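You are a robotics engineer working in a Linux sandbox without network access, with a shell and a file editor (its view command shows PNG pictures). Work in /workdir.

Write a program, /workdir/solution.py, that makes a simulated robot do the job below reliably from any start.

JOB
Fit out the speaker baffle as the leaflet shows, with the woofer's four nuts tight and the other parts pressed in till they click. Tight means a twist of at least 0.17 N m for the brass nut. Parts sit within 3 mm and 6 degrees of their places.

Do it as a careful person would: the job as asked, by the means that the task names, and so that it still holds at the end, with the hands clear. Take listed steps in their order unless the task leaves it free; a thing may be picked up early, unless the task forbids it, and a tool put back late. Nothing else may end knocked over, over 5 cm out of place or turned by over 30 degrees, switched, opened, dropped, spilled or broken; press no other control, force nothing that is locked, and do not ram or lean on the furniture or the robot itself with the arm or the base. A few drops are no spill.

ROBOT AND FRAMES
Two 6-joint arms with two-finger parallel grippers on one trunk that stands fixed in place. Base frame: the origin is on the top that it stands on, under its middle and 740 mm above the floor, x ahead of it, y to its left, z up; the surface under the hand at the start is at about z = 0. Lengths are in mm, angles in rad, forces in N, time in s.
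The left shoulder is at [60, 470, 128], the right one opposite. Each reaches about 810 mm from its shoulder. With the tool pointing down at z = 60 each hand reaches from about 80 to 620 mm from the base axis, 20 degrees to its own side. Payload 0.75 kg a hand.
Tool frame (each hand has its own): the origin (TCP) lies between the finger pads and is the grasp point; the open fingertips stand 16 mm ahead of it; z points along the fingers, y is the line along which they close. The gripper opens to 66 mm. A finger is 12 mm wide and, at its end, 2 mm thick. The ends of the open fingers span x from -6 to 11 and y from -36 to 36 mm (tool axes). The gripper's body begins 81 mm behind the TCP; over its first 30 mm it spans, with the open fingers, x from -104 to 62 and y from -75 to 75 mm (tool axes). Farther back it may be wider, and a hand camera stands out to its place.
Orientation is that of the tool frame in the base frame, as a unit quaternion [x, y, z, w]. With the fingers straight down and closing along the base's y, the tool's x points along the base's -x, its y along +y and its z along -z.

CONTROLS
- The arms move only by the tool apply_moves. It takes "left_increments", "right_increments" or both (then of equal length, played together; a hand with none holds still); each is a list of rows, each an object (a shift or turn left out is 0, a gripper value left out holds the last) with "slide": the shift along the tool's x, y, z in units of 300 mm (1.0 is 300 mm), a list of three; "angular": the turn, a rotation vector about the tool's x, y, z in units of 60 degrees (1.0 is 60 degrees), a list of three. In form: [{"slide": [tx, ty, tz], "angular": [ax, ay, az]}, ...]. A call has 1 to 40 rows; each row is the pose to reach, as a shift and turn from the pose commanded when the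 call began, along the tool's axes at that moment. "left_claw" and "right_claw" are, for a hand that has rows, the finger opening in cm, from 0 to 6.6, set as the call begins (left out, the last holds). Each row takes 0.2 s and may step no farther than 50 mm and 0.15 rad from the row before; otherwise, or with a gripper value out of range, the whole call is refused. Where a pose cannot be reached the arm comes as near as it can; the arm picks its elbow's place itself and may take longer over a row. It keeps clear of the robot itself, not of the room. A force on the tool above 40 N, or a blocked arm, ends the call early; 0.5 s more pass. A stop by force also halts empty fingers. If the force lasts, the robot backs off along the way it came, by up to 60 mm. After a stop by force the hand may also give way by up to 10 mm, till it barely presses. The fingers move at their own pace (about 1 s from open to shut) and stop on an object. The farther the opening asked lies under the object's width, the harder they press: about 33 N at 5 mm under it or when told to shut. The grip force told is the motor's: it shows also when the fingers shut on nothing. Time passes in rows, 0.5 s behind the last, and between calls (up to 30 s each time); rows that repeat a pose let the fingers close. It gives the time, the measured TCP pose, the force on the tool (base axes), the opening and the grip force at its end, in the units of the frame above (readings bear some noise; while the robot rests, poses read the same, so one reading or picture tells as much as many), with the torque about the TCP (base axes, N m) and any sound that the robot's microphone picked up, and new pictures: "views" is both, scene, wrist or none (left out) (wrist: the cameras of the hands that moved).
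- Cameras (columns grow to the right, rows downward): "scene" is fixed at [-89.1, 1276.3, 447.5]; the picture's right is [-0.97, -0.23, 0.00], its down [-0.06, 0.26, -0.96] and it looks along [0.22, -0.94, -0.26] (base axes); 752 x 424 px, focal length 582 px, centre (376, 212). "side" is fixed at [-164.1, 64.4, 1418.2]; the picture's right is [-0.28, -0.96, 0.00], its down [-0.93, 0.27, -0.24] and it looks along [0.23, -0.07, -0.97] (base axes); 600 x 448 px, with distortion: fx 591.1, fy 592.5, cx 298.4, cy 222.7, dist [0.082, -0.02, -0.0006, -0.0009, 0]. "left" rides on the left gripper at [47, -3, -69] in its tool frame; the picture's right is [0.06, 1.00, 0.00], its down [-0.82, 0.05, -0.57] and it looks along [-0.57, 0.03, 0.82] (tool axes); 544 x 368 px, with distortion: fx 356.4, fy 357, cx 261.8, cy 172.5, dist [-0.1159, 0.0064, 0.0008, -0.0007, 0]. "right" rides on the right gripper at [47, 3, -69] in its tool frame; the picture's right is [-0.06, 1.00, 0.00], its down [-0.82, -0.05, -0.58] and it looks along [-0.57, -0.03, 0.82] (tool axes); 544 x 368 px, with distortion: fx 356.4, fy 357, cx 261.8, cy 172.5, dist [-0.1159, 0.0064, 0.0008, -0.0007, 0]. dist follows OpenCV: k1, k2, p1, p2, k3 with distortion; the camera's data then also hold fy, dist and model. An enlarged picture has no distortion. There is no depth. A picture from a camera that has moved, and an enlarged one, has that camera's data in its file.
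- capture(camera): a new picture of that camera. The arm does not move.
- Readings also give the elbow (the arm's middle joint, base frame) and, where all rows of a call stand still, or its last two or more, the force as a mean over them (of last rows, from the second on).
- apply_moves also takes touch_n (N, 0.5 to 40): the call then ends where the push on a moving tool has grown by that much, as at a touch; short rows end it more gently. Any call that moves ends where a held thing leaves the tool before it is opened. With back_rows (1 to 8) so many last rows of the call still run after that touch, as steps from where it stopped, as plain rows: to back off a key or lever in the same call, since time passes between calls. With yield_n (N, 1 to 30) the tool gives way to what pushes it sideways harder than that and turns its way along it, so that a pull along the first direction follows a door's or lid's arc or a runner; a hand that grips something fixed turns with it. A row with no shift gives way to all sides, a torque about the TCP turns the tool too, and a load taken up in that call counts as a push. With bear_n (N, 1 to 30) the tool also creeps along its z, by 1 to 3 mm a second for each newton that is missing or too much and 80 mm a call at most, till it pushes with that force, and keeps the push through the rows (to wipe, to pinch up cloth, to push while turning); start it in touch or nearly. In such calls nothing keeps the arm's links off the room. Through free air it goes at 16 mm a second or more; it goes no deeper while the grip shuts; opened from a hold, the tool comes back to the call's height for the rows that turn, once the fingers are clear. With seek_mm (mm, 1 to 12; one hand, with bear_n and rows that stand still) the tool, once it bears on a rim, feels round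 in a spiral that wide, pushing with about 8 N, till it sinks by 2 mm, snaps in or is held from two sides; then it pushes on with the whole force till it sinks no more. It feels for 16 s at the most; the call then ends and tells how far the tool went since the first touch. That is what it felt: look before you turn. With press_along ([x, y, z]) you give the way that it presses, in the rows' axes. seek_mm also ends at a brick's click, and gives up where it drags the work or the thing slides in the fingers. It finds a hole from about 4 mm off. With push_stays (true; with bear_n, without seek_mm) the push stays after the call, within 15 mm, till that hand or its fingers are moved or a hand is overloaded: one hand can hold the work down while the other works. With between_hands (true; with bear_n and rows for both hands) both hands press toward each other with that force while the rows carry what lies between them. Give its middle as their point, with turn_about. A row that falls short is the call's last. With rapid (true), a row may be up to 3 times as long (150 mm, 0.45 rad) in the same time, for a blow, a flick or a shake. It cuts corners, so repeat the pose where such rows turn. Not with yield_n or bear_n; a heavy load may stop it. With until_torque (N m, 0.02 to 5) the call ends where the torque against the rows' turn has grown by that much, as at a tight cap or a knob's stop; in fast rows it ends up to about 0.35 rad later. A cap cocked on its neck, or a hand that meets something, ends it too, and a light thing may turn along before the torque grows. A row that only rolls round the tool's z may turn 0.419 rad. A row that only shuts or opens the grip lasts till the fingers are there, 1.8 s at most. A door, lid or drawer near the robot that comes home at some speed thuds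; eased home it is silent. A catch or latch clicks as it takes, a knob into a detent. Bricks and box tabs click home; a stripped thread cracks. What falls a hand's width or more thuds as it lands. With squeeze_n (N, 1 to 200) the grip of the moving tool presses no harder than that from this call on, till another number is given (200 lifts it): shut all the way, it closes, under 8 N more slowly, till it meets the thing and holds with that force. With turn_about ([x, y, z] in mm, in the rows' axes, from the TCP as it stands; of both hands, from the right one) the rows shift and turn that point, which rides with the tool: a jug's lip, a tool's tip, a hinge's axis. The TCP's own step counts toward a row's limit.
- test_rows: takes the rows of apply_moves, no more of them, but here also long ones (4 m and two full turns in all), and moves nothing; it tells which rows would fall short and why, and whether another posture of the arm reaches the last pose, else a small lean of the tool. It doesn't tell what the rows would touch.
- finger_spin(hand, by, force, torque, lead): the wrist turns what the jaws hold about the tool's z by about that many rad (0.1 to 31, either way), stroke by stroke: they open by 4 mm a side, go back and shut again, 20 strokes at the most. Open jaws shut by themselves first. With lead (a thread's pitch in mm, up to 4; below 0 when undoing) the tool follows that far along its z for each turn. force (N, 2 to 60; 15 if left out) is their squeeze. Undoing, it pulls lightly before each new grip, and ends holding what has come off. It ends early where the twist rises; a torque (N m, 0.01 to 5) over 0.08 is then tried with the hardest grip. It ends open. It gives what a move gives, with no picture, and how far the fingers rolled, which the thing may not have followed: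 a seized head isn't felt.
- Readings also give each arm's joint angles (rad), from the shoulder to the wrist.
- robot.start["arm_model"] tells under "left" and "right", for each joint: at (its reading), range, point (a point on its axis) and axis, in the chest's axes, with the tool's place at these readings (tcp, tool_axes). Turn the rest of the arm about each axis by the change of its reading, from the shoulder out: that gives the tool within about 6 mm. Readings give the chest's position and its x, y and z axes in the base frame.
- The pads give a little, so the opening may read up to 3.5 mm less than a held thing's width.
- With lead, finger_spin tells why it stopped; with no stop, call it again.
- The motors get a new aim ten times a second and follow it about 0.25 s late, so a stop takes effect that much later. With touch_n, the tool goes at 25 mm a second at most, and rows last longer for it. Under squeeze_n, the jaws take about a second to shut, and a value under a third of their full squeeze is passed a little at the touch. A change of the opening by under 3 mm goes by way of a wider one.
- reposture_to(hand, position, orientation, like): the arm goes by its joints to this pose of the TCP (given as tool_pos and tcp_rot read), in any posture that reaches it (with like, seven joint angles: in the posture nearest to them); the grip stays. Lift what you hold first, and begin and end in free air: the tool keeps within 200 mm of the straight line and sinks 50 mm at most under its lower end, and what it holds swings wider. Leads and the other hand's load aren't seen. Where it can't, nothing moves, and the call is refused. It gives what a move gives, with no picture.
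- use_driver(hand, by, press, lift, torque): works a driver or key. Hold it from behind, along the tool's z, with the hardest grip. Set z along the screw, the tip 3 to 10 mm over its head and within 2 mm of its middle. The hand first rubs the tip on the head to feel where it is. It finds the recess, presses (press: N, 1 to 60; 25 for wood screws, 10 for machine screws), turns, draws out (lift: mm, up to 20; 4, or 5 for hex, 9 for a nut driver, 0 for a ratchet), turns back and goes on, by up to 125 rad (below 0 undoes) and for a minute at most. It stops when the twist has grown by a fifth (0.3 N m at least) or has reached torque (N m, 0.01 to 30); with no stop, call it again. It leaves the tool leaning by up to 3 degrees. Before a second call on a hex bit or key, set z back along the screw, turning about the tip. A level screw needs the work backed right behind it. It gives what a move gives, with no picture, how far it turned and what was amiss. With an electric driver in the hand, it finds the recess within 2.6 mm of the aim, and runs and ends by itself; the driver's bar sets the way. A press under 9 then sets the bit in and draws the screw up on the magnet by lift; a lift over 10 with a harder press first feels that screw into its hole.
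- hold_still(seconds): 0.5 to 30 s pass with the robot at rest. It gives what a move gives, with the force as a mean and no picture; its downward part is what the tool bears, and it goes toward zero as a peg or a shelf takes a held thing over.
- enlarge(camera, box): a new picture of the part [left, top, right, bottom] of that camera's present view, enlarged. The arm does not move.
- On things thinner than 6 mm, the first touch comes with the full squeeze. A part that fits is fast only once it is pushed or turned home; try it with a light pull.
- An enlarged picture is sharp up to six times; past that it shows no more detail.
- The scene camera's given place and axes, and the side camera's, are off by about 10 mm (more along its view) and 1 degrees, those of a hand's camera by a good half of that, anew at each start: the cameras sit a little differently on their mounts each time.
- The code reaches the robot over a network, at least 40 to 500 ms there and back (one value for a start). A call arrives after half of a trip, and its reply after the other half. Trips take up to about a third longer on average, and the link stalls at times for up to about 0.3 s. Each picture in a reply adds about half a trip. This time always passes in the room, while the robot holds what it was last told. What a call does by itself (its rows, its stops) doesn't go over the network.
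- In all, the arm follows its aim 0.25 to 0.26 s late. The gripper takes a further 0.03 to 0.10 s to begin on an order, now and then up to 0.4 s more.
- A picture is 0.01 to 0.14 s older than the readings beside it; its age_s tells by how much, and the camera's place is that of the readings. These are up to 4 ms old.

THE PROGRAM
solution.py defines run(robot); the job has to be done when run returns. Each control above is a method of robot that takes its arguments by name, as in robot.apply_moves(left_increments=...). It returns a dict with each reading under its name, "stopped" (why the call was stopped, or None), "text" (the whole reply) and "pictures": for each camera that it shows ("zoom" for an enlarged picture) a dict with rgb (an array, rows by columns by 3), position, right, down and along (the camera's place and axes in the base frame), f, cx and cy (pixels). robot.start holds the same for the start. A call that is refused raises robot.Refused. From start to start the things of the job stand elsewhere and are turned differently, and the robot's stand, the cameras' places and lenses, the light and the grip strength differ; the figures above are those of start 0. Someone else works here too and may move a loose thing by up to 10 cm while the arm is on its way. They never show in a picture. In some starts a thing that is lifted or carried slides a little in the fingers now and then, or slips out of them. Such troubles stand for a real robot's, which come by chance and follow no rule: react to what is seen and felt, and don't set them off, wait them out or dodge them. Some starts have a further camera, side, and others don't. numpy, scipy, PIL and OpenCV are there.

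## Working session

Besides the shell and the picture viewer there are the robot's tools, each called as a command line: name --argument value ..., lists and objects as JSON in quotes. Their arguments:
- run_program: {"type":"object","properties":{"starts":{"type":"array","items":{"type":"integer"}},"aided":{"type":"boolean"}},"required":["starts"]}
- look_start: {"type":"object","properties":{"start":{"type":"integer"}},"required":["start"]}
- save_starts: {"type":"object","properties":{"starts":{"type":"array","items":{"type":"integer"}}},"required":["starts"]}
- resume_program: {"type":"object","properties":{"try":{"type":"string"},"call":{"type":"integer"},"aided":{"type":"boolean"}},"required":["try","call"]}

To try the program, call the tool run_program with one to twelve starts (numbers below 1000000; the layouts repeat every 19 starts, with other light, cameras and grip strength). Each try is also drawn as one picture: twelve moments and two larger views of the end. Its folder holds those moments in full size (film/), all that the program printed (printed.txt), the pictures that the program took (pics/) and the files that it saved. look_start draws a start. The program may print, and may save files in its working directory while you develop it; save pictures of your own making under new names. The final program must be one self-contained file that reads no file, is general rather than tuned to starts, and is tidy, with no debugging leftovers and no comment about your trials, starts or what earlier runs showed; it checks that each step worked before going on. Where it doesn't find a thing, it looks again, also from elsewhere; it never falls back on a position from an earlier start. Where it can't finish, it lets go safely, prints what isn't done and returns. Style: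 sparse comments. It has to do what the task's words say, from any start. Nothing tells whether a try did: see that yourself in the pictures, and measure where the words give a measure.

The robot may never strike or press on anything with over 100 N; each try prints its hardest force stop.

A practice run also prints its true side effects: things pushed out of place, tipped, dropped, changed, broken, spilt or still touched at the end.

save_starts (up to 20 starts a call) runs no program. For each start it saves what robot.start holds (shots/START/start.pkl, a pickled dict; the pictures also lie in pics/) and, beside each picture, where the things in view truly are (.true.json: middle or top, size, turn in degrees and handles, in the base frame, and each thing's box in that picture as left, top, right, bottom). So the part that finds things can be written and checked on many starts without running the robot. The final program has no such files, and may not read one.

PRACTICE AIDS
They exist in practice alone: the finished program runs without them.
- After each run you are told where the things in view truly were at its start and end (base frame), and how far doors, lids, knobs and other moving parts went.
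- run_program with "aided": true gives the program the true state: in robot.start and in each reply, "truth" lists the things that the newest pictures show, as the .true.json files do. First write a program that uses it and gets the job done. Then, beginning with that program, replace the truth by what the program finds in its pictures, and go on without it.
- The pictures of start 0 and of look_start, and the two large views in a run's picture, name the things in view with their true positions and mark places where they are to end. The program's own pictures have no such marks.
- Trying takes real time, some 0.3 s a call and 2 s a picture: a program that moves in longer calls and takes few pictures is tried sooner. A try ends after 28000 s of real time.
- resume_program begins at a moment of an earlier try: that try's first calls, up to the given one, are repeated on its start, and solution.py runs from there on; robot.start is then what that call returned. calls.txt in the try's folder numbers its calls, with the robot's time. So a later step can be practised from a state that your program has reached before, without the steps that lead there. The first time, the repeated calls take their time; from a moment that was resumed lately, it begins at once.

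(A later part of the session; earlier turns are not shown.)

View /workdir/tmp/v.png

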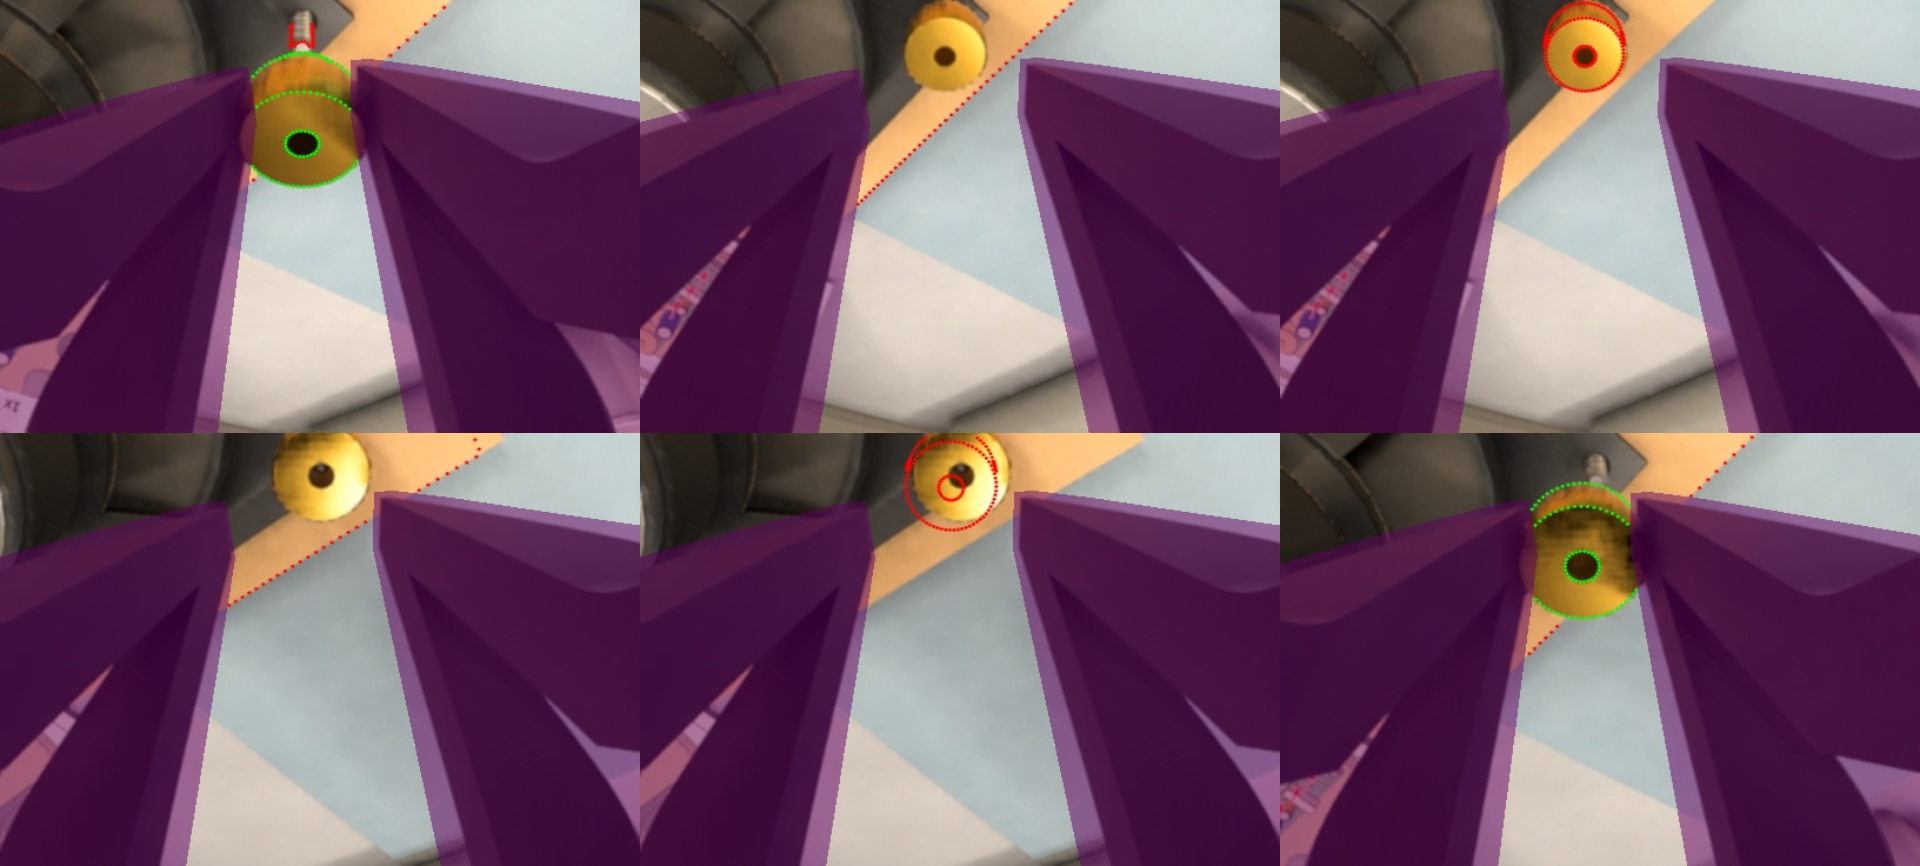

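```bash
cd /workdir && grep -av crept runs/029_start58/out.txt | cut -c1-190 | awk '/DONE woofer/{f=1} f' | sed -n 1,150p
```

```text
DONE woofer clicks 0 208.90
 recognise brass nut moved [ 0. -0. -1.] foot [473.8 155.5  10.1] tilt 89.87 0.68 177
  truth T[477, 150, 11] tilt 90 yaw -87 215.10
brass nut left relay 7.70 lean 90.00 to [233.8 223.8  19.9] tilt 90.00 t 215.10
 before grasp [-0.1  0.1  0.2  0.  -0.   0.2] 0.67 177 T[477, 150, 11] tilt 90 yaw -87
 gripped 20.30 of 21.60 [-2.6  0.7  0.3] F[ 1.6 -1.5  5.3] Mz -0.03 w 20.3/24 t 224 
 in hand [ 1.5  0.1 -0.5  0.   0.4 -0.2] [-9.7  0.1  8.9] 0.73 116 20.30
 set down [ 1.7 -0.5 -0.5] F[-1.2  0.8 13. ] Mz -0.01 w 20.3/24 t 232 
 recognise brass nut moved [-0.3  0.6  0.1] foot [235.2 223.9  19.4] tilt 89.65 0.63 214
  truth T[231, 229, 20] tilt 90 yaw -1 241.70
brass nut left relay 5.73 lean 50.00 to [233.8 232.3   9. ] tilt 0.00 t 241.70
 before grasp [ 0.8 -0.7 -0.4 -0.  -0.  -0. ] 0.69 177 T[231, 229, 20] tilt 90 yaw -1
 gripped 20.60 of 21.60 [0.7 0.9 0.2] F[-2.9  3.3  3.1] Mz 0.02 w 20.6/24 t 250 
 in hand [ 0.4 -0.  -0.6  0.1 -0.6 -0.1] [11.7 -0.  15.9] 0.69 133 20.60
 set down [-1.4 -1.   0.3] F[2.3 1.5 7.7] Mz -0.09 w 20.6/24 t 263 
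 recognise brass nut moved [ 1.2 -0.6 -0.3] foot [233.7 230.7   8.9] tilt 0.40 0.70 142
  truth T[229, 229, 18] tilt 0 yaw 73 272.80
brass nut left final 1.30 lean 0.00 to [-135.  -53.   31.] tilt 0.00 t 272.80
 before grasp [-0.5  0.5 -0.4 -0.  -0.  -0. ] 0.64 140 T[229, 229, 18] tilt 0 yaw 73
 gripped 20.90 of 21.60 [ 0.4 -0.1 -0.3] F[ 0.4 -0.5  6.9] Mz -0.05 w 20.9/24 t 279 
 in hand [ 0.2  0.1 -1.1 -0.5  1.3  0. ] [ 1.8  0.1 19.9] 0.56 89 20.90
 carrier [ 0.5 -0.2  0.1] yaw -89.21 z 10.00 tilt [0. 0.] 0.66 315 0.72 151
 in hand [ 0.1  0.1 -0.1 -0.3  0.3  0. ] [ 1.9  0.2 19.8] 0.59 89 20.90
 carrier [ 0.3  0.4 -0.1] yaw -89.51 z 9.91 tilt [0. 0.] 0.60 216 0.52 91
 hover [ 1.1 -0.8 22.6] [-0.1 -0.   0.2] F[-0.5 -1.1  2.2] Mz -0.01 w 20.9/24 t 285 
 carrier [-0.4 -0.4  0.1] yaw -89.21 z 9.99 tilt [0. 0.] 0.70 408 0.77 166
 review [-0.2 -0.2  0.7] tilt 0.33 0.74 141 T[262, 165, 49] tilt 0 yaw 65 T[315, 30, 29] tilt 0 yaw -90
 carrier [-0.1  0.3  0.3] yaw -89.18 z 10.33 tilt [0. 0.] 0.69 293 0.87 110
 review [-0.1 -0.   0. ] tilt 0.41 0.69 139 T[262, 165, 49] tilt 0 yaw 65 T[315, 30, 29] tilt 0 yaw -90
 screw left -2.80 2.80 305.70
  stroke from [-0.8  0.5 -0.2] q5 -2.80 F[ 3.7 -4.8 -0.7] Mz -0.03 w 28.8/0 t 309 
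  turn 5.59 [-0.9  0.6 -1.3] q5 2.79 F[ 0.1 -1.3  6.9] Mz -0.01 w 20.5/24 t 316 
  stroke from [-0.8 -0.4 -0.4] q5 -2.79 F[-1.4  3.2 -1. ] Mz -0.04 w 28.7/0 t 322 
  turn 11.17 [-0.5 -0.4 -0.7] q5 2.79 F[-0.9  2.   0.2] Mz 0.04 w 20.6/24 t 327 
  stroke from [ 0.1 -1.1  0.1] q5 -2.78 F[ 0.2  2.2 -0.4] Mz 0.02 w 28.9/0 t 331 
  turn 16.74 [ 0.1 -1.1 -0.2] q5 2.79 F[-1.9  1.6 -0.6] Mz 0.01 w 20.5/24 t 335 
  stroke from [ 1.3 -0.5  0.1] q5 -2.78 F[-0.2  1.8 -0.7] Mz 0.04 w 29.5/0 t 340 
  turn 22.32 [-0.3 -0.9 -0.2] q5 2.79 F[-0.1 -0.9 -0.6] Mz -0.02 w 20.3/23 t 344 
  stroke from [ 0.2 -0.5 -0.2] q5 -2.78 F[ 3.2 -4.9 -1.1] Mz -0.02 w 28.6/0 t 349 
  turn 27.89 [-0.9 -0.2 -0.7] q5 2.79 F[ 3.5 -7.5 -1.3] Mz 0.04 w 21.1/24 t 354 
  stroke from [ 0.5 -0.1 -0.1] q5 -2.78 F[-1.3  1.6  0.6] Mz -0.02 w 28.8/0 t 360 
  turn 33.46 [-0.3 -0.3 -0.5] q5 2.79 F[-4.1  1.9  0. ] Mz 0.01 w 20.4/24 t 364 
  stroke from [ 0.   0.3 -0.1] q5 -2.78 F[ 4.1 -4.  -1.9] Mz 0.00 w 29.4/0 t 370 
  turn 38.51 [-0.   2.5  0.2] q5 2.28 F[ 0.3 -1.5  0.7] Mz -0.15 w 20.4/24 t 378 stopped in row 30 (left hand): the torque grew by the amount asked;=
 carrier [ 0.9  2.6 -0.1] yaw -89.26 z 10.20 tilt [0. 0.] 0.80 91 0.83 54
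 review [ 0.2 -1.  -5. ] tilt 0.52 0.63 140 T[262, 168, 44] tilt 0 yaw 39 T[314, 32, 29] tilt 0 yaw -90
  stroke from [-2.5 -1.5 -0.8] q5 1.38 F[ 1.  -2.1 -2.9] Mz 0.06 w 29.2/0 t 382 
  tighten 39.60 [-3.2  0.3 -0.4] q5 2.47 F[-0.6  2.1  0.1] Mz 0.21 w 20.6/24 t 391 
 carrier [ 0.6 -2.   2.2] yaw -89.06 z 12.39 tilt [0. 0.] 0.76 69 0.80 16
 review [-2.  -1.3 -6.7] tilt 0.73 0.60 121 T[262, 168, 44] tilt 0 yaw 31 T[314, 32, 29] tilt 0 yaw -90
  stroke from [-1.5  1.8 -2.3] q5 -2.79 F[ 2.9 -3.6 -0.7] Mz -0.03 w 28.7/0 t 400 
  turn 39.64 [-1.5  2.2 -2.3] q5 -2.74 F[-0.1 -2.4  1.7] Mz -0.10 w 20.7/24 t 402 stopped in row 6 (left hand): the torque grew by the amount asked;=
 carrier [ 0.2 -0.4 -0.2] yaw -89.31 z 12.21 tilt [0. 0.] 0.75 72 0.81 18
 review [-2.1 -1.7 -6.7] tilt 0.84 0.62 141 T[262, 168, 44] tilt 0 yaw 30 T[314, 32, 29] tilt 0 yaw -90
  stroke from [-0.6  3.   0.1] q5 -2.82 F[ 2.3 -4.7 -0.5] Mz 0.04 w 28.6/0 t 406 
  tighten 40.73 [-7.1 -0.5  1.5] q5 -1.73 F[-6.5 -3.6  0.6] Mz 0.01 w 15.0/24 t 415 
 CARRIER LOST 0.36 74
SETBACK the baffle is not where it was 417.60 
 baffle again [-3.7  7.5 -3.2] 0.60 1003 T[313, 38, 29] tilt 0 yaw -91
 carrier [ 0.4 -0.5  1.3] yaw -90.49 z 10.33 tilt [0. 0.] 0.64 270 0.69 104
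 review [-0.1 -0.2 -4.9] tilt 0.28 0.70 140 T[263, 174, 44] tilt 0 yaw 27 T[313, 38, 29] tilt 0 yaw -91
 screw left -2.80 2.80 432.90
  stroke from [ 1.  -0.8  1. ] q5 -2.79 F[-0.5  0.2 -2.5] Mz -0.02 w 28.9/0 t 438 
  turn 40.89 [ 0.7 -3.8  0.3] q5 -2.63 F[ 3.9 -5.6  0.8] Mz -0.19 w 20.5/24 t 442 stopped in row 7 (left hand): the torque grew by the amount asked;=
 carrier [ 1.5 -1.4  1.9] yaw -90.17 z 12.25 tilt [0. 0.] 0.75 76 0.79 19
 review [-2.1 -1.5 -6.5] tilt 0.68 0.59 141 T[263, 174, 44] tilt 0 yaw 28 T[313, 38, 29] tilt 0 yaw -91
  stroke from [-0.7  3.  -0.7] q5 -2.81 F[-0.6 -0.3 -3.1] Mz 0.00 w 28.9/0 t 447 
  tighten 41.98 [-3.2 -0.9  0.9] q5 -1.72 F[-3.3 -2.7  0.2] Mz -0.01 w 14.8/24 t 456 
 carrier [3.4 2.4 2.9] yaw -90.52 z 15.19 tilt [0. 0.] 0.57 83 0.62 19
 review [-0.8  0.3 -4.6] tilt 0.42 0.23 126 T[269, 178, 44] tilt 0 yaw 25 T[316, 41, 29] tilt 0 yaw -93
  stroke from [ 0.6 -0.4  0.9] q5 -2.78 F[-2.7  4.2 -1. ] Mz 0.00 w 28.9/0 t 459 
  turn 42.08 [-0.2 -6.2  1.3] q5 -2.68 F[-0.6 -5.9  0.2] Mz 0.00 w 0.0/15 t 461 stopped in row 7 (left hand): the torque grew by the amount asked;=
SETBACK the nut is not between the fingers 461.10 stopped in row 7 (left hand): the torque grew by the amount asked;=
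 CARRIER LOST 0.22 275
SETBACK the baffle is not where it was 472.30 
 baffle again [-4.7  6.7 -6.2] 0.70 728 T[314, 45, 29] tilt 0 yaw -93
 carrier [ 0.2 -0.6  1.5] yaw -92.08 z 10.46 tilt [0. 0.] 0.66 205 0.89 36
 review [ 0.  -0.1 -4.9] tilt 0.44 0.67 139 T[268, 182, 44] tilt 0 yaw 25 T[314, 45, 29] tilt 0 yaw -93
 screw left -2.80 2.80 482.50
  stroke from [-0.7  0.4 -0.9] q5 -2.79 F[-0.2 -0.6  1.2] Mz -0.01 w 28.8/0 t 488 
  turn 42.23 [-0.8  1.5 -2.6] q5 -2.63 F[ 0.4 -0.7  0.5] Mz -0.11 w 21.0/24 t 492 stopped in row 7 (left hand): the torque grew by the amount asked;=
 carrier [ 0.  -0.4 -0.5] yaw -91.84 z 9.92 tilt [0. 0.] 0.70 74 0.73 24
 review [-0.6 -0.7 -4.8] tilt 0.59 0.55 141 T[268, 182, 44] tilt 0 yaw 25 T[314, 45, 29] tilt 0 yaw -93
  stroke from [ 0.1  2.4 -0. ] q5 -2.82 F[ 3.8 -5.4  0.4] Mz 0.05 w 28.5/0 t 497 
  tighten 43.32 [2.5 3.8 1. ] q5 -1.73 F[ 7.2 -4.7 -0.3] Mz 0.09 w 20.8/24 t 505 
 carrier [ 1.  -1.5  2.3] yaw -91.89 z 12.27 tilt [0. 0.] 0.68 70 0.75 23
 review [-2.  -1.8 -6.8] tilt 1.14 0.60 140 T[267, 182, 44] tilt 0 yaw 24 T[314, 45, 29] tilt 0 yaw -93
  stroke from [-0.2 -0.9 -0.4] q5 -2.79 F[-2.6  4.4 -0.3] Mz 0.01 w 28.7/0 t 510 
  turn 43.80 [-3.1 -6.7 -0.3] q5 -2.32 F[ 1.2 -1.3  0.6] Mz -0.19 w 16.7/24 t 512 stopped in row 7 (left hand): the torque grew by the amount asked;=
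 carrier [-0.1 -0.1  0.1] yaw -91.52 z 12.38 tilt [0. 0.] 0.60 54 0.75 14
 review [-2.  -1.3 -6.5] tilt 0.63 0.71 141 T[267, 182, 44] tilt 0 yaw 23 T[314, 45, 29] tilt 0 yaw -93
  stroke from [-0.3  3.7 -0.1] q5 -2.53 F[ 3.3 -2.8 -0.9] Mz 0.00 w 28.6/0 t 516 
  tighten 44.85 [-6.6 -0.9 -0.2] q5 -1.48 F[ 0.6 -2.3  0.6] Mz -0.14 w 19.0/24 t 525 stopped in row 27 (left hand): the torque grew by the amount asked;=
 carrier [-0.8  1.6 -1.8] yaw -92.18 z 10.55 tilt [0. 0.] 0.67 59 0.79 26
 review [-0.7 -0.2 -5.1] tilt 0.50 0.69 141 T[268, 182, 44] tilt 0 yaw 20 T[314, 45, 29] tilt 0 yaw -93
  stroke from [ 2.   2.5 -0.2] q5 -1.68 F[-3.7  3.4 -1.1] Mz 0.07 w 28.8/0 t 528 
  tighten 45.93 [ 3.7 -0.4 -0.3] q5 -0.60 F[-2.5  0.2 -0.3] Mz 0.09 w 20.8/24 t 536 
 carrier [ 1.3 -1.3  1.8] yaw -92.11 z 12.34 tilt [0. 0.] 0.71 78 0.73 22
 review [-2.  -1.7 -6.7] tilt 0.76 0.56 123 T[268, 182, 44] tilt 0 yaw 19 T[314, 45, 29] tilt 0 yaw -93
  stroke from [-0.2 -0.2 -1.2] q5 -2.79 F[-0.6  1.9 -3.1] Mz -0.01 w 28.9/0 t 540 
  turn 46.58 [-2.1 -3.5 -0.4] q5 -2.14 F[ 2.6 -3.9 -0.7] Mz -0.11 w 18.4/24 t 542 stopped in row 8 (left hand): the torque grew by the amount asked;=
 carrier [1.6 0.8 0.2] yaw -92.68 z 12.52 tilt [0. 0.] 0.60 41 0.77 15
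 review [-2.4 -1.4 -6.6] tilt 0.40 0.76 141 T[270, 184, 44] tilt 0 yaw 19 T[314, 46, 29] tilt 0 yaw -93
  stroke from [ 0.1  3.3 -0. ] q5 -2.33 F[-0.5  0.4 -3.7] Mz 0.03 w 29.3/0 t 546 
  tighten 47.67 [-0.4  3.3  1.3] q5 -1.24 F[ 0.3 -0.7 -1.4] Mz 0.05 w 17.9/24 t 554 
 carrier [2.1 2.5 3.1] yaw -93.74 z 15.62 tilt [0. 0.] 0.39 94 0.44 25
 review [-0.6 -0.5 -1.9] tilt 0.27 0.16 141 T[278, 188, 44] tilt 0 yaw 16 T[319, 49, 29] tilt 0 yaw -95
  stroke from [0.6 0.4 1.3] q5 -2.79 F[ 2.8  0.8 -2.2] Mz -0.12 w 30.3/3 t 560 
  turn 47.95 [-2.7 -5.5  2.2] q5 -2.51 F[-1.5 -6.   1. ] Mz -0.02 w 0.0/17 t 562 stopped in row 8 (left hand): the torque grew by the amount asked;=
SETBACK the nut is not between the fingers 562.10 stopped in row 8 (left hand): the torque grew by the amount asked;=
 CARRIER LOST 0.22 246
SETBACK the baffle is not where it was 571.40 
 baffle again [-0.9  8.5 -6.6] 0.69 778 T[315, 53, 29] tilt 0 yaw -94
 carrier [ 0.2 -1.   1.6] yaw -93.63 z 10.63 tilt [0. 0.] 0.61 231 0.85 36
 review [ 0.3  0.  -5.3] tilt 0.21 0.59 140 T[272, 191, 44] tilt 0 yaw 17 T[315, 53, 29] tilt 0 yaw -94
 screw left -2.80 2.80 581.50
  stroke from [ 1.2 -0.   1. ] q5 -2.78 F[ 2.9 -3.5 -1.2] Mz 0.00 w 29.0/0 t 586 
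  turn 48.27 [-0.1 -0.  -0.2] q5 -2.47 F[-0.5  0.3 -0.2] Mz -0.04 w 21.0/24 t 590 stopped in row 7 (left hand): the torque grew by the amount asked;=
 carrier [ 1.4 -1.8  1.7] yaw -93.37 z 12.33 tilt [0. 0.] 0.73 74 0.75 18
 review [-2.  -1.7 -6.7] tilt 0.68 0.61 141 T[272, 191, 44] tilt 0 yaw 17 T[315, 53, 29] tilt 0 yaw -94
  stroke from [-1.   3.1 -0.3] q5 -2.68 F[-3.4  4.1 -1.3] Mz -0.01 w 29.4/0 t 595 
  tighten 49.33 [-7.2 -3.3 -0.5] q5 -1.62 F[ 1.1 -0.5  3.1] Mz -0.01 w 17.2/24 t 604 stopped in row 27 (left hand): the torque grew by the amount asked;=
 carrier [-0.2 -0.9  1.4] yaw -93.40 z 13.74 tilt [0. 0.] 0.55 41 0.78 17
 review [-2.8 -1.1 -7.6] tilt 0.88 0.64 132 T[273, 192, 44] tilt 0 yaw 16 T[315, 53, 29] tilt 0 yaw -94
  stroke from [2.3 2.  0.4] q5 -1.83 F[-1.1  1.5 -2.2] Mz -0.04 w 28.7/1 t 609 
  tighten 50.22 [-1.6  0.1  2.5] q5 -0.93 F[ 0.3 -0.7 -0.1] Mz -0.03 w 0.0/19 t 618 stopped in row 25 (left hand): the held thing left the tool;=
SETBACK the nut is not between the fingers 618.10 stopped in row 25 (left hand): the held thing left the tool;=
 carrier [ 8.3  1.4 -0.7] yaw -94.78 z 13.06 tilt [0. 0.] 0.43 270 0.59 56
 review [-0.8  2.6 -5.4] tilt 0.70 0.61 135 T[285, 190, 44] tilt 0 yaw 14 T[323, 50, 29] tilt 0 yaw -97
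 screw left -2.80 2.80 626.60
  stroke from [-0.2  0.8 -0.7] q5 -2.78 F[ 0.  -1.   2.1] Mz 0.00 w 29.1/0 t 629 
  turn 50.66 [ 3.6  4.  -7.2] q5 -2.34 F[ 0.5 -1.   0.4] Mz -0.05 w 20.6/24 t 634 stopped in row 7 (left hand): the torque grew by the amount asked;=
 carrier [-0.  -1.6 -0.7] yaw -95.12 z 12.39 tilt [0. 0.] 0.35 67 0.29 16
 review [-0.2  0.5 -2.6] tilt 0.14 0.18 109 T[285, 190, 44] tilt 0 yaw 14 T[322, 50, 29] tilt 0 yaw -97
  stroke from [-0.1  2.4  0.7] q5 -2.55 F[ 0.1  1.1 -4.3] Mz 0.02 w 28.7/0 t 638 
  tighten 51.40 [-4.5 -3.3  4. ] q5 -1.81 F[ 1.3 -1.7 -0.5] Mz -0.01 w 0.0/19 t 646 stopped in row 22 (left hand): the held thing left the tool;=
SETBACK the nut is not between the fingers 646.30 stopped in row 22 (left hand): the held thing left the tool;=
 CARRIER LOST 0.26 277
SETBACK the baffle is not where it was 654.40 
 baffle again [ 1.2  5.5 -3.4] 0.67 788 T[322, 54, 29] tilt 0 yaw -97
 carrier [ 0.1 -0.1  1.8] yaw -96.53 z 10.80 tilt [0. 0.] 0.58 238 0.87 38
 review [ 0.2 -0.  -5.5] tilt 0.14 0.59 140 T[287, 195, 44] tilt 0 yaw 12 T[322, 54, 29] tilt 0 yaw -97
 screw left -2.80 2.80 665.20
  stroke from [ 0.5 -1.   0.7] q5 -2.79 F[-0.3 -0.8 -3. ] Mz 0.01 w 29.0/0 t 670 
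  turn 51.47 [-0.2 -3.2  0.7] q5 -2.73 F[ 0.  -2.  -2.6] Mz -0.13 w 19.6/24 t 674 stopped in row 6 (left hand): the torque grew by the amount asked;=
 carrier [-0.1 -0.5  1.2] yaw -96.25 z 11.98 tilt [0. 0.] 0.71 90 0.77 29
 review [-1.6 -1.8 -6.3] tilt 0.71 0.62 141 T[285, 196, 44] tilt 0 yaw 13 T[321, 55, 29] tilt 0 yaw -97
  stroke from [-1.3  3.  -0.5] q5 -2.82 F[ 4.2 -3.7  0.2] Mz 0.03 w 28.4/0 t 679 
  tighten 52.54 [-0.6  3.7 -0.1] q5 -1.74 F[ 4.5 -2.4 -1.4] Mz 0.23 w 20.7/24 t 687 
 carrier [-0.2  0.2  0.1] yaw -96.35 z 12.10 tilt [0. 0.] 0.71 71 0.80 31
```

```bash
cd /workdir && cat src/j_scout.py
```

```text
def distinct(poses, count, angle=0.3):
    """The first few poses that are turned unlike each other."""
    chosen = []
    for pose in poses:
        if len(chosen) < count and all(norm(pose.minus(other)[3:]) > angle for other in chosen):
            chosen.append(pose)
    return chosen


class Mosaic:
    """Views of the bench laid over each other, without the things that are known."""

    CELL, HALF = 3, 210

    def __init__(self, views, bench):
        self.views, self.centre = views, bench.board.pose.p + UP * 22
        steps = np.arange(-self.HALF, self.HALF + 1) * self.CELL
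        self.grid = self.centre + np.stack(np.broadcast_arrays(steps, steps[:, None], 0), -1)
        self.allowed = bench.holds(self.grid.reshape(-1, 3)).reshape(self.grid.shape[:2])
        self.layers, self.masks = [], []
        for view in views:
            colours, seen = view.plan(np.log(view.rgb.astype(np.float32) + 12), self.centre, self.HALF, self.CELL)
            slant = np.linalg.norm((self.grid - view.pose.p)[..., :2], axis=2) / (view.pose.p[2] - 22)
            seen = cv2.erode(np.float32(seen & (slant < 1.2) & self.allowed), np.ones((3, 3)))
            free = np.dstack([seen] * 3)
            usual = cv2.blur(colours * free, (45, 45)) / (cv2.blur(free, (45, 45)) + 1e-4)
            gx, gy = cv2.Sobel(colours, -1, 1, 0) / 8, cv2.Sobel(colours, -1, 0, 1) / 8
            scale = (gx * gx + gy * gy).sum(2) + 0.015
            layer = np.dstack([colours - usual, (gy * gy - gx * gx).sum(2) / scale, -2 * (gx * gy).sum(2) / scale, seen])
            self.layers.append((seen > 0, (layer * np.exp(-2 * slant ** 2)[..., None])[seen > 0].astype(np.float16)))
            self.masks.append(np.uint8(seen))
        for x, y, r, z0, z1 in bench.fixtures.rods:
            self.hide(np.vstack([vec(x, y, z) + COMPASS * (r + 5) for z in (z0, min(z1, 170))]))
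        for box in bench.tubs.blocks:
            self.hide(bench.board.pose @ np.array(list(itertools.product(*zip(box[:3], box[3:])))))
        self.hide(bench.leaflet.pose @ np.array([(x, -4, z) for x in (-214, 214) for z in (0, 200)]))

    def hide(self, points):
        for view, mask in zip(self.views, self.masks):
            hull = cv2.convexHull((cast(points, view.pose.p, self.centre) / self.CELL + self.HALF).round().astype(np.int32))
            cv2.fillConvexPoly(mask, hull, 0)
            cv2.polylines(mask, [hull], True, 0, 3)

    def leads(self, kind):
        """Places that have that kind's colour and outline; the likeliest first."""
        total = np.zeros((*self.allowed.shape, 6), np.float32)
        for (seen, layer), mask in zip(self.layers, self.masks):
            total[seen] += layer * mask[seen][:, None]
        mean = total[..., :5] / (total[..., 5:] + 0.1)
        size, ridges, score = kind.size / self.CELL, cv2.GaussianBlur(mean[..., 3:], (0, 0), 0.6), 0
        for R in attitudes(kind):
            stencil = stencil_of(kind.rough, resting(kind, R, 0, 0, 0), vec(1, 2, 3000), UP * 22, round(size * 1.3) + 2, self.CELL)
            score = np.maximum(score, sum(cv2.filter2D(ridges[..., i], -1, stencil[..., i]) for i in (0, 1)) / -stencil[..., 2].sum())
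        score *= np.clip(cv2.GaussianBlur(mean[..., :3] @ np.float32(kind.tint), (0, 0), size * 0.3) + 0.4, 0, 1) * self.allowed
        peaks = np.argwhere((score == cv2.dilate(score, np.ones((round(size + 5) | 1,) * 2))) & (score > 0.02))
        return sorted(((self.grid[y, x], score[y, x] * 0.15) for y, x in peaks), key=lambda lead: -lead[1])


class Scout:
    """Finds the things on the bench with the hands' cameras."""

    FACE = np.array([(x, y, PANEL) for x in range(-150, 151, 20) for y in range(-85, 86, 17) if math.hypot(x + 82, y) > 56])
    PLAINEST_FIRST = (WOOFER, CROSSOVER, LARGE_COIL, SMALL_COIL, TWEETER, NUT, LARGE_CAPACITOR, RESISTOR, SMALL_CAPACITOR, PORT)

    def __init__(self, hands):
        self.hands, self.arms, self.bench = hands, hands.arms, hands.bench
        self.false_leads, self.dropped = [], False

    def spot_baffle(self, view, near=None):
        """The baffle's pose as this view shows it, or None."""
        centre = (near @ (UP * PANEL)) if near else view.ground(view.centre - (0, 50), BOARD_TOP + PANEL)[0]
        yaws = near.yaw + np.arange(-9, 10, 3) * DEG if near else np.arange(0, 360, 4) * DEG
        poses = slide([view], BAFFLE, [flat(*centre[:2], BOARD_TOP, yaw) for yaw in yaws], centre, 120 if near else 260, 4)
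        fits = [view.fit(self.bench.assembly, pose, (16, 10, 6, 4, 3), trust_of(25, 4)) for pose in poses[:4]]
        fit = max(fits, key=merit)
        red, green, blue = view.colours(fit.pose @ self.FACE).T
        tan = (red - blue > 0.4) & (red > green) & (red - green < 0.55)
        return fit if fit.share > 0.55 and fit.count > 160 and tan.sum() > max(15, len(tan) / 4) else None

    def find_baffle(self):
        shots = [Shot(arm, arm.q, arm.picture()) for arm in self.arms]
        strip = np.array(list(itertools.product(range(160, 441, 20), range(-400, 401, 20), [BOARD_TOP + PANEL])))
        for heights in ((380, 330), (300,), ()):
            fits = [fit for arm, q, picture in shots if (fit := self.spot_baffle(arm.view(picture, q)))]
            if fits:
                pose = max(fits, key=merit).pose
                self.bench.baffle = Thing(BAFFLE, flat(*pose.p[:2], BOARD_TOP, pose.yaw))
                self.bench.lay_board(flat(*pose.p[:2], 0, -math.pi / 2))
                return
            if heights:
                shots = [shot for arm, tools in self.hands.coverage(strip, 1, heights).items() for shot in self.hands.shoot(arm, tools)]
        raise Setback('the baffle was not found')

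    def find_baffle_again(self):
        baffle = self.bench.baffle
        for arm in sorted(self.arms, key=lambda arm: arm not in self.hands.out):
            for tool in self.hands.circle(arm, baffle.pose @ (UP * PANEL)):
                for _, q, picture in self.hands.shoot(arm, [tool]):
                    view = arm.view(picture, q)
                    if fit := self.spot_baffle(view, baffle.pose) or self.spot_baffle(view):
                        x, y, _ = view.ground(view.pixels(fit.pose.p), BOARD_TOP)[0]
                        log(' baffle again', vec(x, y, BOARD_TOP) - baffle.pose.p, fit.share, fit.count, truth(baffle))
                        return self.bench.move_baffle(flat(x, y, BOARD_TOP, fit.pose.yaw))

    def place_of(self, thing, views, reach):
        """The pose of the board or the leaflet, from a guess."""
        poses = [thing.pose.nudged(vec(0, 0, 0, 0, 0, turn * DEG)) for turn in np.arange(-12, 12.1, 1.5)]
        pose = slide(views, thing.kind, poses, thing.pose.p + UP * 6, reach, 4)[0]
        others = [(BAFFLE.shape, self.bench.baffle.pose)]
        for spans in ((10, 6), (5, 4)):
            fits = [view.fit(thing.kind.alone, pose, spans, trust_of((4, 4, 1), (0.1, 0.1, 0.5)), others) for view in views]
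            pose = consensus(pose, fits, trust_of((5, 5, 0.001), (0.001, 0.001, 1)))
        log(thing.kind.name, pose.p, pose.yaw / DEG, sum(fit.share * fit.count for fit in fits) / sum(fit.count for fit in fits))
        return pose if sum((fit.share - 0.45) * fit.count for fit in fits) > 0 else thing.pose

    def match(self, views, kind, point):
        """The part of that kind that best explains the views near a point, and how well."""
        cage = point + COMPASS * (kind.size * 0.7 + 8)
        views = sorted(views, key=lambda view: norm((view.pose.p - point) * (1.6, 1.6, 1)) / (view.sees(view.pixels(cage)).mean() + 0.01) ** 2)
        views = [view for view in views[:3] if view.sees(view.pixels(cage)).mean() > 0.6]
        if not views:
            return None, 0
        poses = [resting(kind, R, *point[:2], self.bench.ground(point)) for R in attitudes(kind) if R[2, 2] > -0.5]
        poses = slide(views, kind, poses, poses[0] @ (UP * kind.height / 2), 14 + kind.size / 2, 1.5 if kind.size < 40 else 2.5)
        best, others = (None, 0, -math.inf), self.bench.screens(point, [])
        for pose in distinct(poses, 7):
            fits = [view.fit([(kind.rough, Pose())], pose, (6, 4, 3), trust_of(4, 4), others) for view in views]
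            share = sum(fit.share * fit.count for fit in fits) / max(sum(fit.count for fit in fits), 1)
            total = sum(merit(fit) for fit in fits)
            if total > best[2] and not all(view.discoloured(kind, fit.pose) for view, fit in zip(views, fits)):
                best = Thing(kind, consensus(pose, fits, trust_of((9, 9, 0.5), (0.3, 0.3, 5)))), share, total
        return best[:2]

    def recognise(self, view, part, reach):
        """The fit of a part near where it is thought to be: flat on any side, across a ledge, or perched on the baffle."""
        kind, middle = part.kind, part.middle
        heights = self.bench.ground(middle + COMPASS * (kind.size + 6))
        turns = list(attitudes(kind, 2.5)) if kind.size < 40 else [spin(UP * (part.pose.yaw + turn * DEG)) for turn in range(-6, 7, 3)]
        families = [([resting(kind, R, *middle[:2], ground) for R in turns], 0.7, 0.4, 1.0) for ground in set(heights)]
        if np.ptp(heights):
            ledge = unit(np.cross(heights @ COMPASS, UP))
            families.append(([resting(kind, spin(ledge * lean * DEG) @ R, *middle[:2], heights.min())
                              for R in turns if R[2, 2] > -0.5 or self.dropped for lean in range(12 if kind.size < 25 else 6, 37, 6)], 0.7, 3, 0.9))
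        if heights[-1] > BOARD_TOP:
            families += [([resting(kind, spin(way * lean * DEG) @ part.pose.R @ flip, *middle[:2], heights[-1] + up)
                           for way in COMPASS for lean in (10, 22, 34)], 3, 4, 0.8) for up in (1, 8, 15) for flip in (np.eye(3), DOWN)]
        others, rated = self.bench.screens(middle, [part]), []
        for poses, rise, play, odds in families:
            for pose in distinct(slide([view], kind, poses, middle, reach, max(0.8, kind.size / 40)), 10, 0.3 if odds == 1 else 0.08):
                fit = view.fit(kind.alone, pose, (12, 8, 5, 4), trust_of((6, 6, rise), (play, play, 8)), others)
                sunk = -BOARD.shape.distance(self.bench.board.pose.inv() @ fit.pose @ kind.shape.points).min()
                rating = merit(fit, 0.5 if kind is RESISTOR else 0.33)
                rated.append((rating * odds * (1 if pose.tilt < 1 else 0.85) * (1 if sunk < 3 else 0.5), fit))
        fit = max(rated, key=lambda r: r[0])[1]
        log(' recognise', kind.name, 'moved', Thing(kind, fit.pose).middle - middle, 'foot', fit.pose.p, 'tilt', fit.pose.tilt / DEG, fit.share, fit.count)
        draw(view, [(kind.alone, fit.pose, others)], 'see' + kind.name)
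        return fit

    def missing(self):
        wanted = [slot.kind for slot in STEPS]
        for part in self.bench.parts:
            wanted.remove(part.kind)
        return wanted

    def identify(self, views, kinds, wary=False):
        """Adds the parts of these kinds that the views show."""
        bench, mosaic = self.bench, Mosaic(views, self.bench)
        for thing in bench.parts + [bench.baffle]:
            if not self.dropped or thing.kind not in (BAFFLE, CROSSOVER):
                mosaic.hide(thing.pose @ thing.kind.shape.points)
        for kind in [kind for kind in self.PLAINEST_FIRST if kind in kinds]:
            found = []
            for point, score in mosaic.leads(kind)[:kinds.count(kind) + (2 if kind.size > 40 else 6 if kind is PORT else 4)]:
                part, share = self.match(views, kind, point)
                if part and share > 0.38:
                    x, y, _ = bench.board.pose.inv() @ part.middle
                    on_label = x < -260 and abs(y + 113) < kind.size + 4 and (kind is RESISTOR or part.pose.tilt > 1)
                    misled = sum(other is kind and norm(place - part.middle) < 20 for other, place in self.false_leads)
                    rating = share + 1.5 * score - 0.35 * on_label
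                    if rating > (0.7 + 0.25 * misled if wary else 0.6):
                        found.append((rating - 0.25 * misled, part))
            log(' candidates', kind.name, [(round(float(m), 2), p.middle.round().tolist(), round(p.pose.tilt / DEG)) for m, p in sorted(found, key=lambda f: -f[0])][:kinds.count(kind) + 2])
            for _, part in sorted(found, key=lambda f: -f[0]):
                gaps = [other.kind.shape.distance(other.pose.inv() @ part.middle[None])[0] for other in bench.parts + [bench.baffle]]
                if min(gaps) > 3 and kind in self.missing():
                    bench.parts.append(part)
                    mosaic.hide(part.pose @ kind.shape.points)

    def sweep(self, points, heights):
        poses = self.hands.coverage(points, 2, heights)
        arms = sorted(self.arms, key=lambda arm: arm not in self.hands.out)
        return [arm.view(picture, q) for arm in arms for _, q, picture in self.hands.shoot(arm, poses[arm])]

    def find_again(self, part):
        """Forgets a part that is not where it should be, and looks around that place."""
        self.bench.parts.remove(part)
        self.false_leads.append((part.kind, part.middle))
        area = self.bench.area(14)
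        near = area[np.linalg.norm((area - part.middle)[:, :2], axis=1) < 125]
        if len(near) and (views := self.sweep(near, (300, 340))):
            self.identify(views, [part.kind], wary=True)

    def find_rest(self, heights):
        """Looks over the whole bench anew."""
        views = self.sweep(self.bench.area(20), heights)
        self.bench.parts = self.bench.fitted
        self.identify(views, self.missing())

    def survey(self):
        """Calibrates the arms on the baffle and finds the things."""
        self.find_baffle()
        baffle, shots, sights = self.bench.baffle, [], []
        for arm, tools in self.hands.coverage(self.bench.area(20), 2, (380, 320)).items():
            own = self.hands.shoot(arm, tools + self.hands.circle(arm, baffle.pose @ vec(-10, 0, PANEL)))
            arm.find_fingers([shot.picture for shot in own] + [arm.lens])
            for _, q, picture in own:
                view = arm.view(picture, q)
                if view.sees(view.pixels(baffle.pose @ self.FACE)).mean() > 0.35 and (fit := self.spot_baffle(view, baffle.pose)):
                    sights.append(sight_of(arm, q, view, fit))
            shots += own
        log('sights', [s.arm.side[0] for s in sights], 'shots', [s.arm.side[0] for s in shots])
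        if any(sum(sight.arm is arm for sight in sights) < 2 for arm in self.arms):
            raise Setback('the baffle was seen too seldom')
        baffle.pose = calibrate(self.arms, sights, baffle.pose)
        views = [arm.view(picture, q) for arm, q, picture in shots]
        self.bench.lay_board(self.place_of(self.bench.board, views, 140))
        self.bench.leaflet.pose = self.place_of(self.bench.leaflet, views, 80)
        self.identify(views, self.missing())
```

```bash
cd /workdir && grep -av crept runs/029_start60/out.txt | cut -c1-220 | grep -a -B12 -A6 "left hand was stopped" | head -40; grep -av crept runs/029_start60/out.txt | cut -c1-170 | grep -a -B32 -A12 "does not come tight"
```

```text
 candidates resistor [(1.3, [307.0, -182.0, 17.0], 0), (0.7, [170.0, 537.0, 9.0], 90), (0.68, [98.0, -75.0, 9.0], 2)]
 candidates small capacitor [(0.87, [195.0, -225.0, 13.0], 0)]
 candidates port tube [(0.92, [37.0, -197.0, 34.0], 2)]
left [-0.   1.5  0.2] [ 0.   0.2 -0.8  0.2 -0.3  1.1  0.   0. ] [ 2.5  1.2 -0.1] [ 1.   0.5 -0.6]
right [ 0.  -1.5 -0.6] [-0.8 -0.5 -0.5  2.8 -1.   2.3  0.1  0.2] [-3.5  2.2 11.9] [-0.5  0.3  0.2]
surveyed 105.30 missing [] ('off', [])
 recognise woofer moved [ 0.9  0.3 -0.6] foot [328.5 447.    9.8] tilt 0.05 0.74 679
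  truth T[325, 445, 38] tilt 0 yaw -86 141.80
woofer left final 1.09 lean 0.00 to [-82.   0.  24.] tilt 0.00 t 141.80
 carrier [-0.  -0.   0.6] yaw -90.00 z 9.64 tilt [0. 0.] 0.89 294 0.87 294
 before grasp [ 0.6 -0.1  0.5 -0.1  0.1  0.1] 0.68 371 T[325, 445, 38] tilt 0 yaw -86
 gripped 55.60 of 54.60 [-1.  -0.1 -0.5] F[-0.6 -0.3  8.8] Mz -0.01 w 55.6/21 t 154 
SETBACK the left hand was stopped 158.90 stopped in row 9 (left hand): the force on the tool passed its limit at 41 N (the readings are from after the stop);=
 DROPPED woofer [323.5 372.5 105.8]
 recognise woofer moved [-8.4 14.4 14.7] foot [315.1 380.1  24.7] tilt 13.43 0.70 600
  truth T[312, 385, 52] tilt 14 yaw -90 165.60
woofer left final 1.37 lean 0.00 to [-82.   0.  24.] tilt 0.00 t 165.60
 carrier [ 0.1 -1.1  0.2] yaw -89.99 z 9.79 tilt [0. 0.] 0.86 409 0.84 409
 before grasp [ 1.2  0.1 -0.2 -0.2 -0.1  0.1] 0.72 444 T[312, 385, 52] tilt 14 yaw -90
 carrier [ 0.2  0.7 -0.5] yaw -94.66 z 10.33 tilt [0. 0.] 0.72 97 0.77 35
 review [-0.4 -0.1 -4.4] tilt 0.42 0.74 142 T[329, 326, 44] tilt 0 yaw 24 T[265, 196, 29] tilt 0 yaw -95
  stroke from [ 0.1 -0.4 -0.8] q5 -2.80 F[ 4.2 -2.7 -1.6] Mz 0.01 w 29.1/0 t 1152 
  turn 50.49 [ 0.6 -0.1 -0.6] q5 -2.71 F[-1.7  1.6  0.1] Mz -0.11 w 20.8/21 t 1154 stopped in row 7 (left hand): the torque grew by the amount asked;=
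 carrier [ 0.1 -0.3 -0.2] yaw -94.56 z 10.13 tilt [0. 0.] 0.74 102 0.77 36
 review [-0.5 -0.1 -4.5] tilt 0.24 0.75 142 T[329, 326, 44] tilt 0 yaw 24 T[265, 196, 29] tilt 0 yaw -95
  stroke from [-1.7  1.4  0.9] q5 -2.82 F[-4.5  1.7 -1.4] Mz -0.05 w 28.5/0 t 1158 
  tighten 51.58 [-1.4 -4.   1.3] q5 -1.72 F[-6.  -2.2  0. ] Mz 0.16 w 20.4/21 t 1167 
 carrier [-0.2  0.   0.2] yaw -94.74 z 10.31 tilt [0. 0.] 0.73 100 0.77 35
 review [-0.4 -0.  -4.4] tilt 0.28 0.77 142 T[329, 326, 44] tilt 0 yaw 23 T[265, 196, 29] tilt 0 yaw -95
  stroke from [ 0.7 -0.1  0.9] q5 -2.78 F[-2.1  0.5 -0.9] Mz -0.01 w 29.1/0 t 1169 
  turn 51.72 [ 1.3 -1.   0.9] q5 -2.64 F[ 1.1 -1.2  0. ] Mz -0.07 w 20.5/20 t 1171 stopped in row 7 (left hand): the torque grew by the amount asked;=
 carrier [-0.   0.4 -0.2] yaw -94.50 z 10.08 tilt [0. 0.] 0.72 104 0.79 37
 review [-0.5 -0.1 -4.5] tilt 0.32 0.74 142 T[329, 327, 44] tilt 0 yaw 23 T[265, 197, 29] tilt 0 yaw -95
  stroke from [-1.2  2.9  0.1] q5 -2.80 F[-0.2 -0.4 -3.3] Mz 0.05 w 28.7/0 t 1175 
  tighten 51.87 [-1.1  1.8  0.7] q5 -2.66 F[ 0.8 -1.4  1.2] Mz -0.02 w 20.6/21 t 1178 stopped in row 9 (left hand): the torque grew by the amount asked;=
 carrier [-0.1 -0.   0.1] yaw -94.51 z 10.20 tilt [0. 0.] 0.73 97 0.80 36
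 review [-0.4 -0.1 -4.5] tilt 0.24 0.72 142 T[329, 327, 44] tilt 0 yaw 23 T[265, 197, 29] tilt 0 yaw -95
  stroke from [-1.2  1.5 -0.8] q5 -2.82 F[-4.   2.1  0. ] Mz 0.00 w 28.8/0 t 1183 
  tighten 52.95 [-1.3 -4.  -0.6] q5 -1.73 F[-6.2 -2.6  2.4] Mz 0.22 w 20.5/21 t 1191 
 carrier [ 0.2 -0.   0. ] yaw -94.69 z 10.20 tilt [0. 0.] 0.73 98 0.77 36
 review [-0.4 -0.1 -4.5] tilt 0.39 0.72 142 T[329, 327, 44] tilt 0 yaw 23 T[265, 197, 29] tilt 0 yaw -95
  stroke from [ 0.9 -0.  -0.6] q5 -2.78 F[-0.9  0.6  0. ] Mz -0.05 w 29.3/0 t 1194 
  turn 53.06 [ 1.  -1.2 -0.6] q5 -2.67 F[ 0.2 -1.2 -0.2] Mz -0.08 w 20.5/21 t 1196 stopped in row 7 (left hand): the torque grew by the amount asked;=
 carrier [ 0.   0.  -0.1] yaw -94.53 z 10.14 tilt [0. 0.] 0.72 100 0.78 35
 review [-0.4 -0.1 -4.4] tilt 0.18 0.74 142 T[329, 327, 44] tilt 0 yaw 23 T[265, 197, 29] tilt 0 yaw -95
  stroke from [-0.9  1.6  0.3] q5 -2.81 F[ 0.8 -0.7 -3. ] Mz 0.06 w 28.4/0 t 1200 
  tighten 54.14 [-1.2 -3.5  2.2] q5 -1.72 F[-2.  -5.1 -2.7] Mz 0.20 w 20.2/21 t 1208 
 carrier [0.3 0.5 0. ] yaw -94.56 z 10.15 tilt [0. 0.] 0.74 101 0.79 35
 review [-0.3 -0.1 -4.3] tilt 0.25 0.73 142 T[329, 327, 44] tilt 0 yaw 22 T[265, 197, 29] tilt 0 yaw -95
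  stroke from [0.5 0.6 0.4] q5 -2.79 F[-3.3  2.7 -0.9] Mz 0.04 w 29.0/0 t 1212 
  turn 54.26 [ 0.9 -0.9  0.9] q5 -2.68 F[-0.6  0.4  0.6] Mz -0.04 w 20.6/21 t 1214 stopped in row 7 (left hand): the torque grew by the amount asked;=
SETBACK the nut does not come tight 1213.80 stopped in row 7 (left hand): the torque grew by the amount asked;=
 carrier [ 0.   0.2 -0.4] yaw -94.45 z 9.77 tilt [0. 0.] 0.56 162 0.83 35
 review [ 0.1  0.3 -4.2] tilt 0.11 0.69 141 T[329, 327, 44] tilt 0 yaw 22 T[265, 197, 29] tilt 0 yaw -95
 screw left -2.80 2.80 1225.50
  stroke from [-0.8  0.2 -1.2] q5 -2.79 F[-0.8  0.4 -3.9] Mz 0.00 w 28.6/0 t 1229 
  turn 54.39 [-0.4  1.  -2.5] q5 -2.65 F[0.8 0.1 0.7] Mz -0.05 w 20.9/21 t 1233 stopped in row 7 (left hand): the torque grew by the amount asked;=
 carrier [ 0.2 -0.1  0.3] yaw -94.55 z 10.07 tilt [0. 0.] 0.73 96 0.77 33
 review [-0.3 -0.  -4.2] tilt 0.42 0.72 142 T[329, 327, 44] tilt 0 yaw 22 T[265, 197, 29] tilt 0 yaw -95
  stroke from [-1.2  1.4  0.4] q5 -2.81 F[ 6.1 -2.9 -0.7] Mz -0.01 w 28.7/0 t 1237 
  tighten 55.48 [0.4 2.3 0.6] q5 -1.72 F[ 7.2 -2.2 -0.1] Mz 0.06 w 20.9/21 t 1245 
  stroke from [-0.6  0.3  0.1] q5 -2.79 F[-5.   2.9 -0.8] Mz 0.03 w 28.6/0 t 1249 
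  turn 55.60 [ 0.7 -0.8  0.3] q5 -2.67 F[ 1.3 -0.9  1. ] Mz -0.03 w 20.5/21 t 1251 stopped in row 7 (left hand): the torque grew by the amount asked;=
 carrier [-0.3  0.2  0. ] yaw -94.51 z 10.09 tilt [0. 0.] 0.72 102 0.79 36
```

```bash
cd /workdir && cat tmp/c2.py; grep -n "" runs/029_start60/calls.txt | awk -F: '$1>60 && $1<100' | cut -c1-120 | head -50
```

```text
import sys,pickle,numpy as np
np.set_printoptions(precision=1,suppress=True,linewidth=200)
a=sys.argv[1:]
while a:
    d,i0,i1=a[:3]; a=a[3:]; L=pickle.load(open('/workdir/runs/'+d+'/log.pkl','rb')); print(d); q0=None
    for i in range(int(i0),int(i1)+1):
        n,k,r=L[i]
        if n!='apply_moves': print(i,n); continue
        s='left' if 'left_increments' in k else 'right'; q=np.array(r[s+'_joint angles'])[[0,1,3,4,5,6]]; q0=q if q0 is None else q0
        print(i,r['time'],s[0],len(k[s+'_increments']),np.array(r[s+'_tool_pos']),'F',np.array(r[s+'_contact_force']),'M',(np.array(r[s+'_moment'])*100).round(),'dq',((q-q0)*1000).round(),'w',r[s+'_grip_width'],r.get('heard') or '',r['stopped'] or '')
61:61 105.4 s capture
62:62 139.0 s apply_moves
63:63 141.8 s apply_moves
64:64 141.9 s capture
65:65 146.5 s apply_moves
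66:66 146.6 s capture
67:67 149.3 s apply_moves
68:68 149.4 s capture
69:69 150.4 s apply_moves
70:70 152.2 s apply_moves
71:71 153.7 s apply_moves
72:72 154.9 s apply_moves
73:73 158.9 s apply_moves
74:74 159.7 s apply_moves
75:75 161.0 s apply_moves
76:76 162.0 s apply_moves
77:77 165.6 s apply_moves
78:78 165.6 s capture
79:79 169.6 s apply_moves
80:80 169.7 s capture
81:81 174.0 s apply_moves
82:82 174.1 s capture
83:83 176.0 s apply_moves
84:84 177.7 s apply_moves
85:85 178.8 s apply_moves
86:86 183.6 s apply_moves
87:87 183.7 s capture
88:88 185.1 s apply_moves
89:89 185.2 s capture
90:90 186.1 s apply_moves
91:91 186.9 s apply_moves
92:92 187.7 s apply_moves
93:93 188.5 s apply_moves
94:94 189.2 s apply_moves
95:95 190.0 s apply_moves
96:96 190.8 s apply_moves
97:97 191.6 s apply_moves
98:98 192.4 s apply_moves
99:99 193.2 s apply_moves
```

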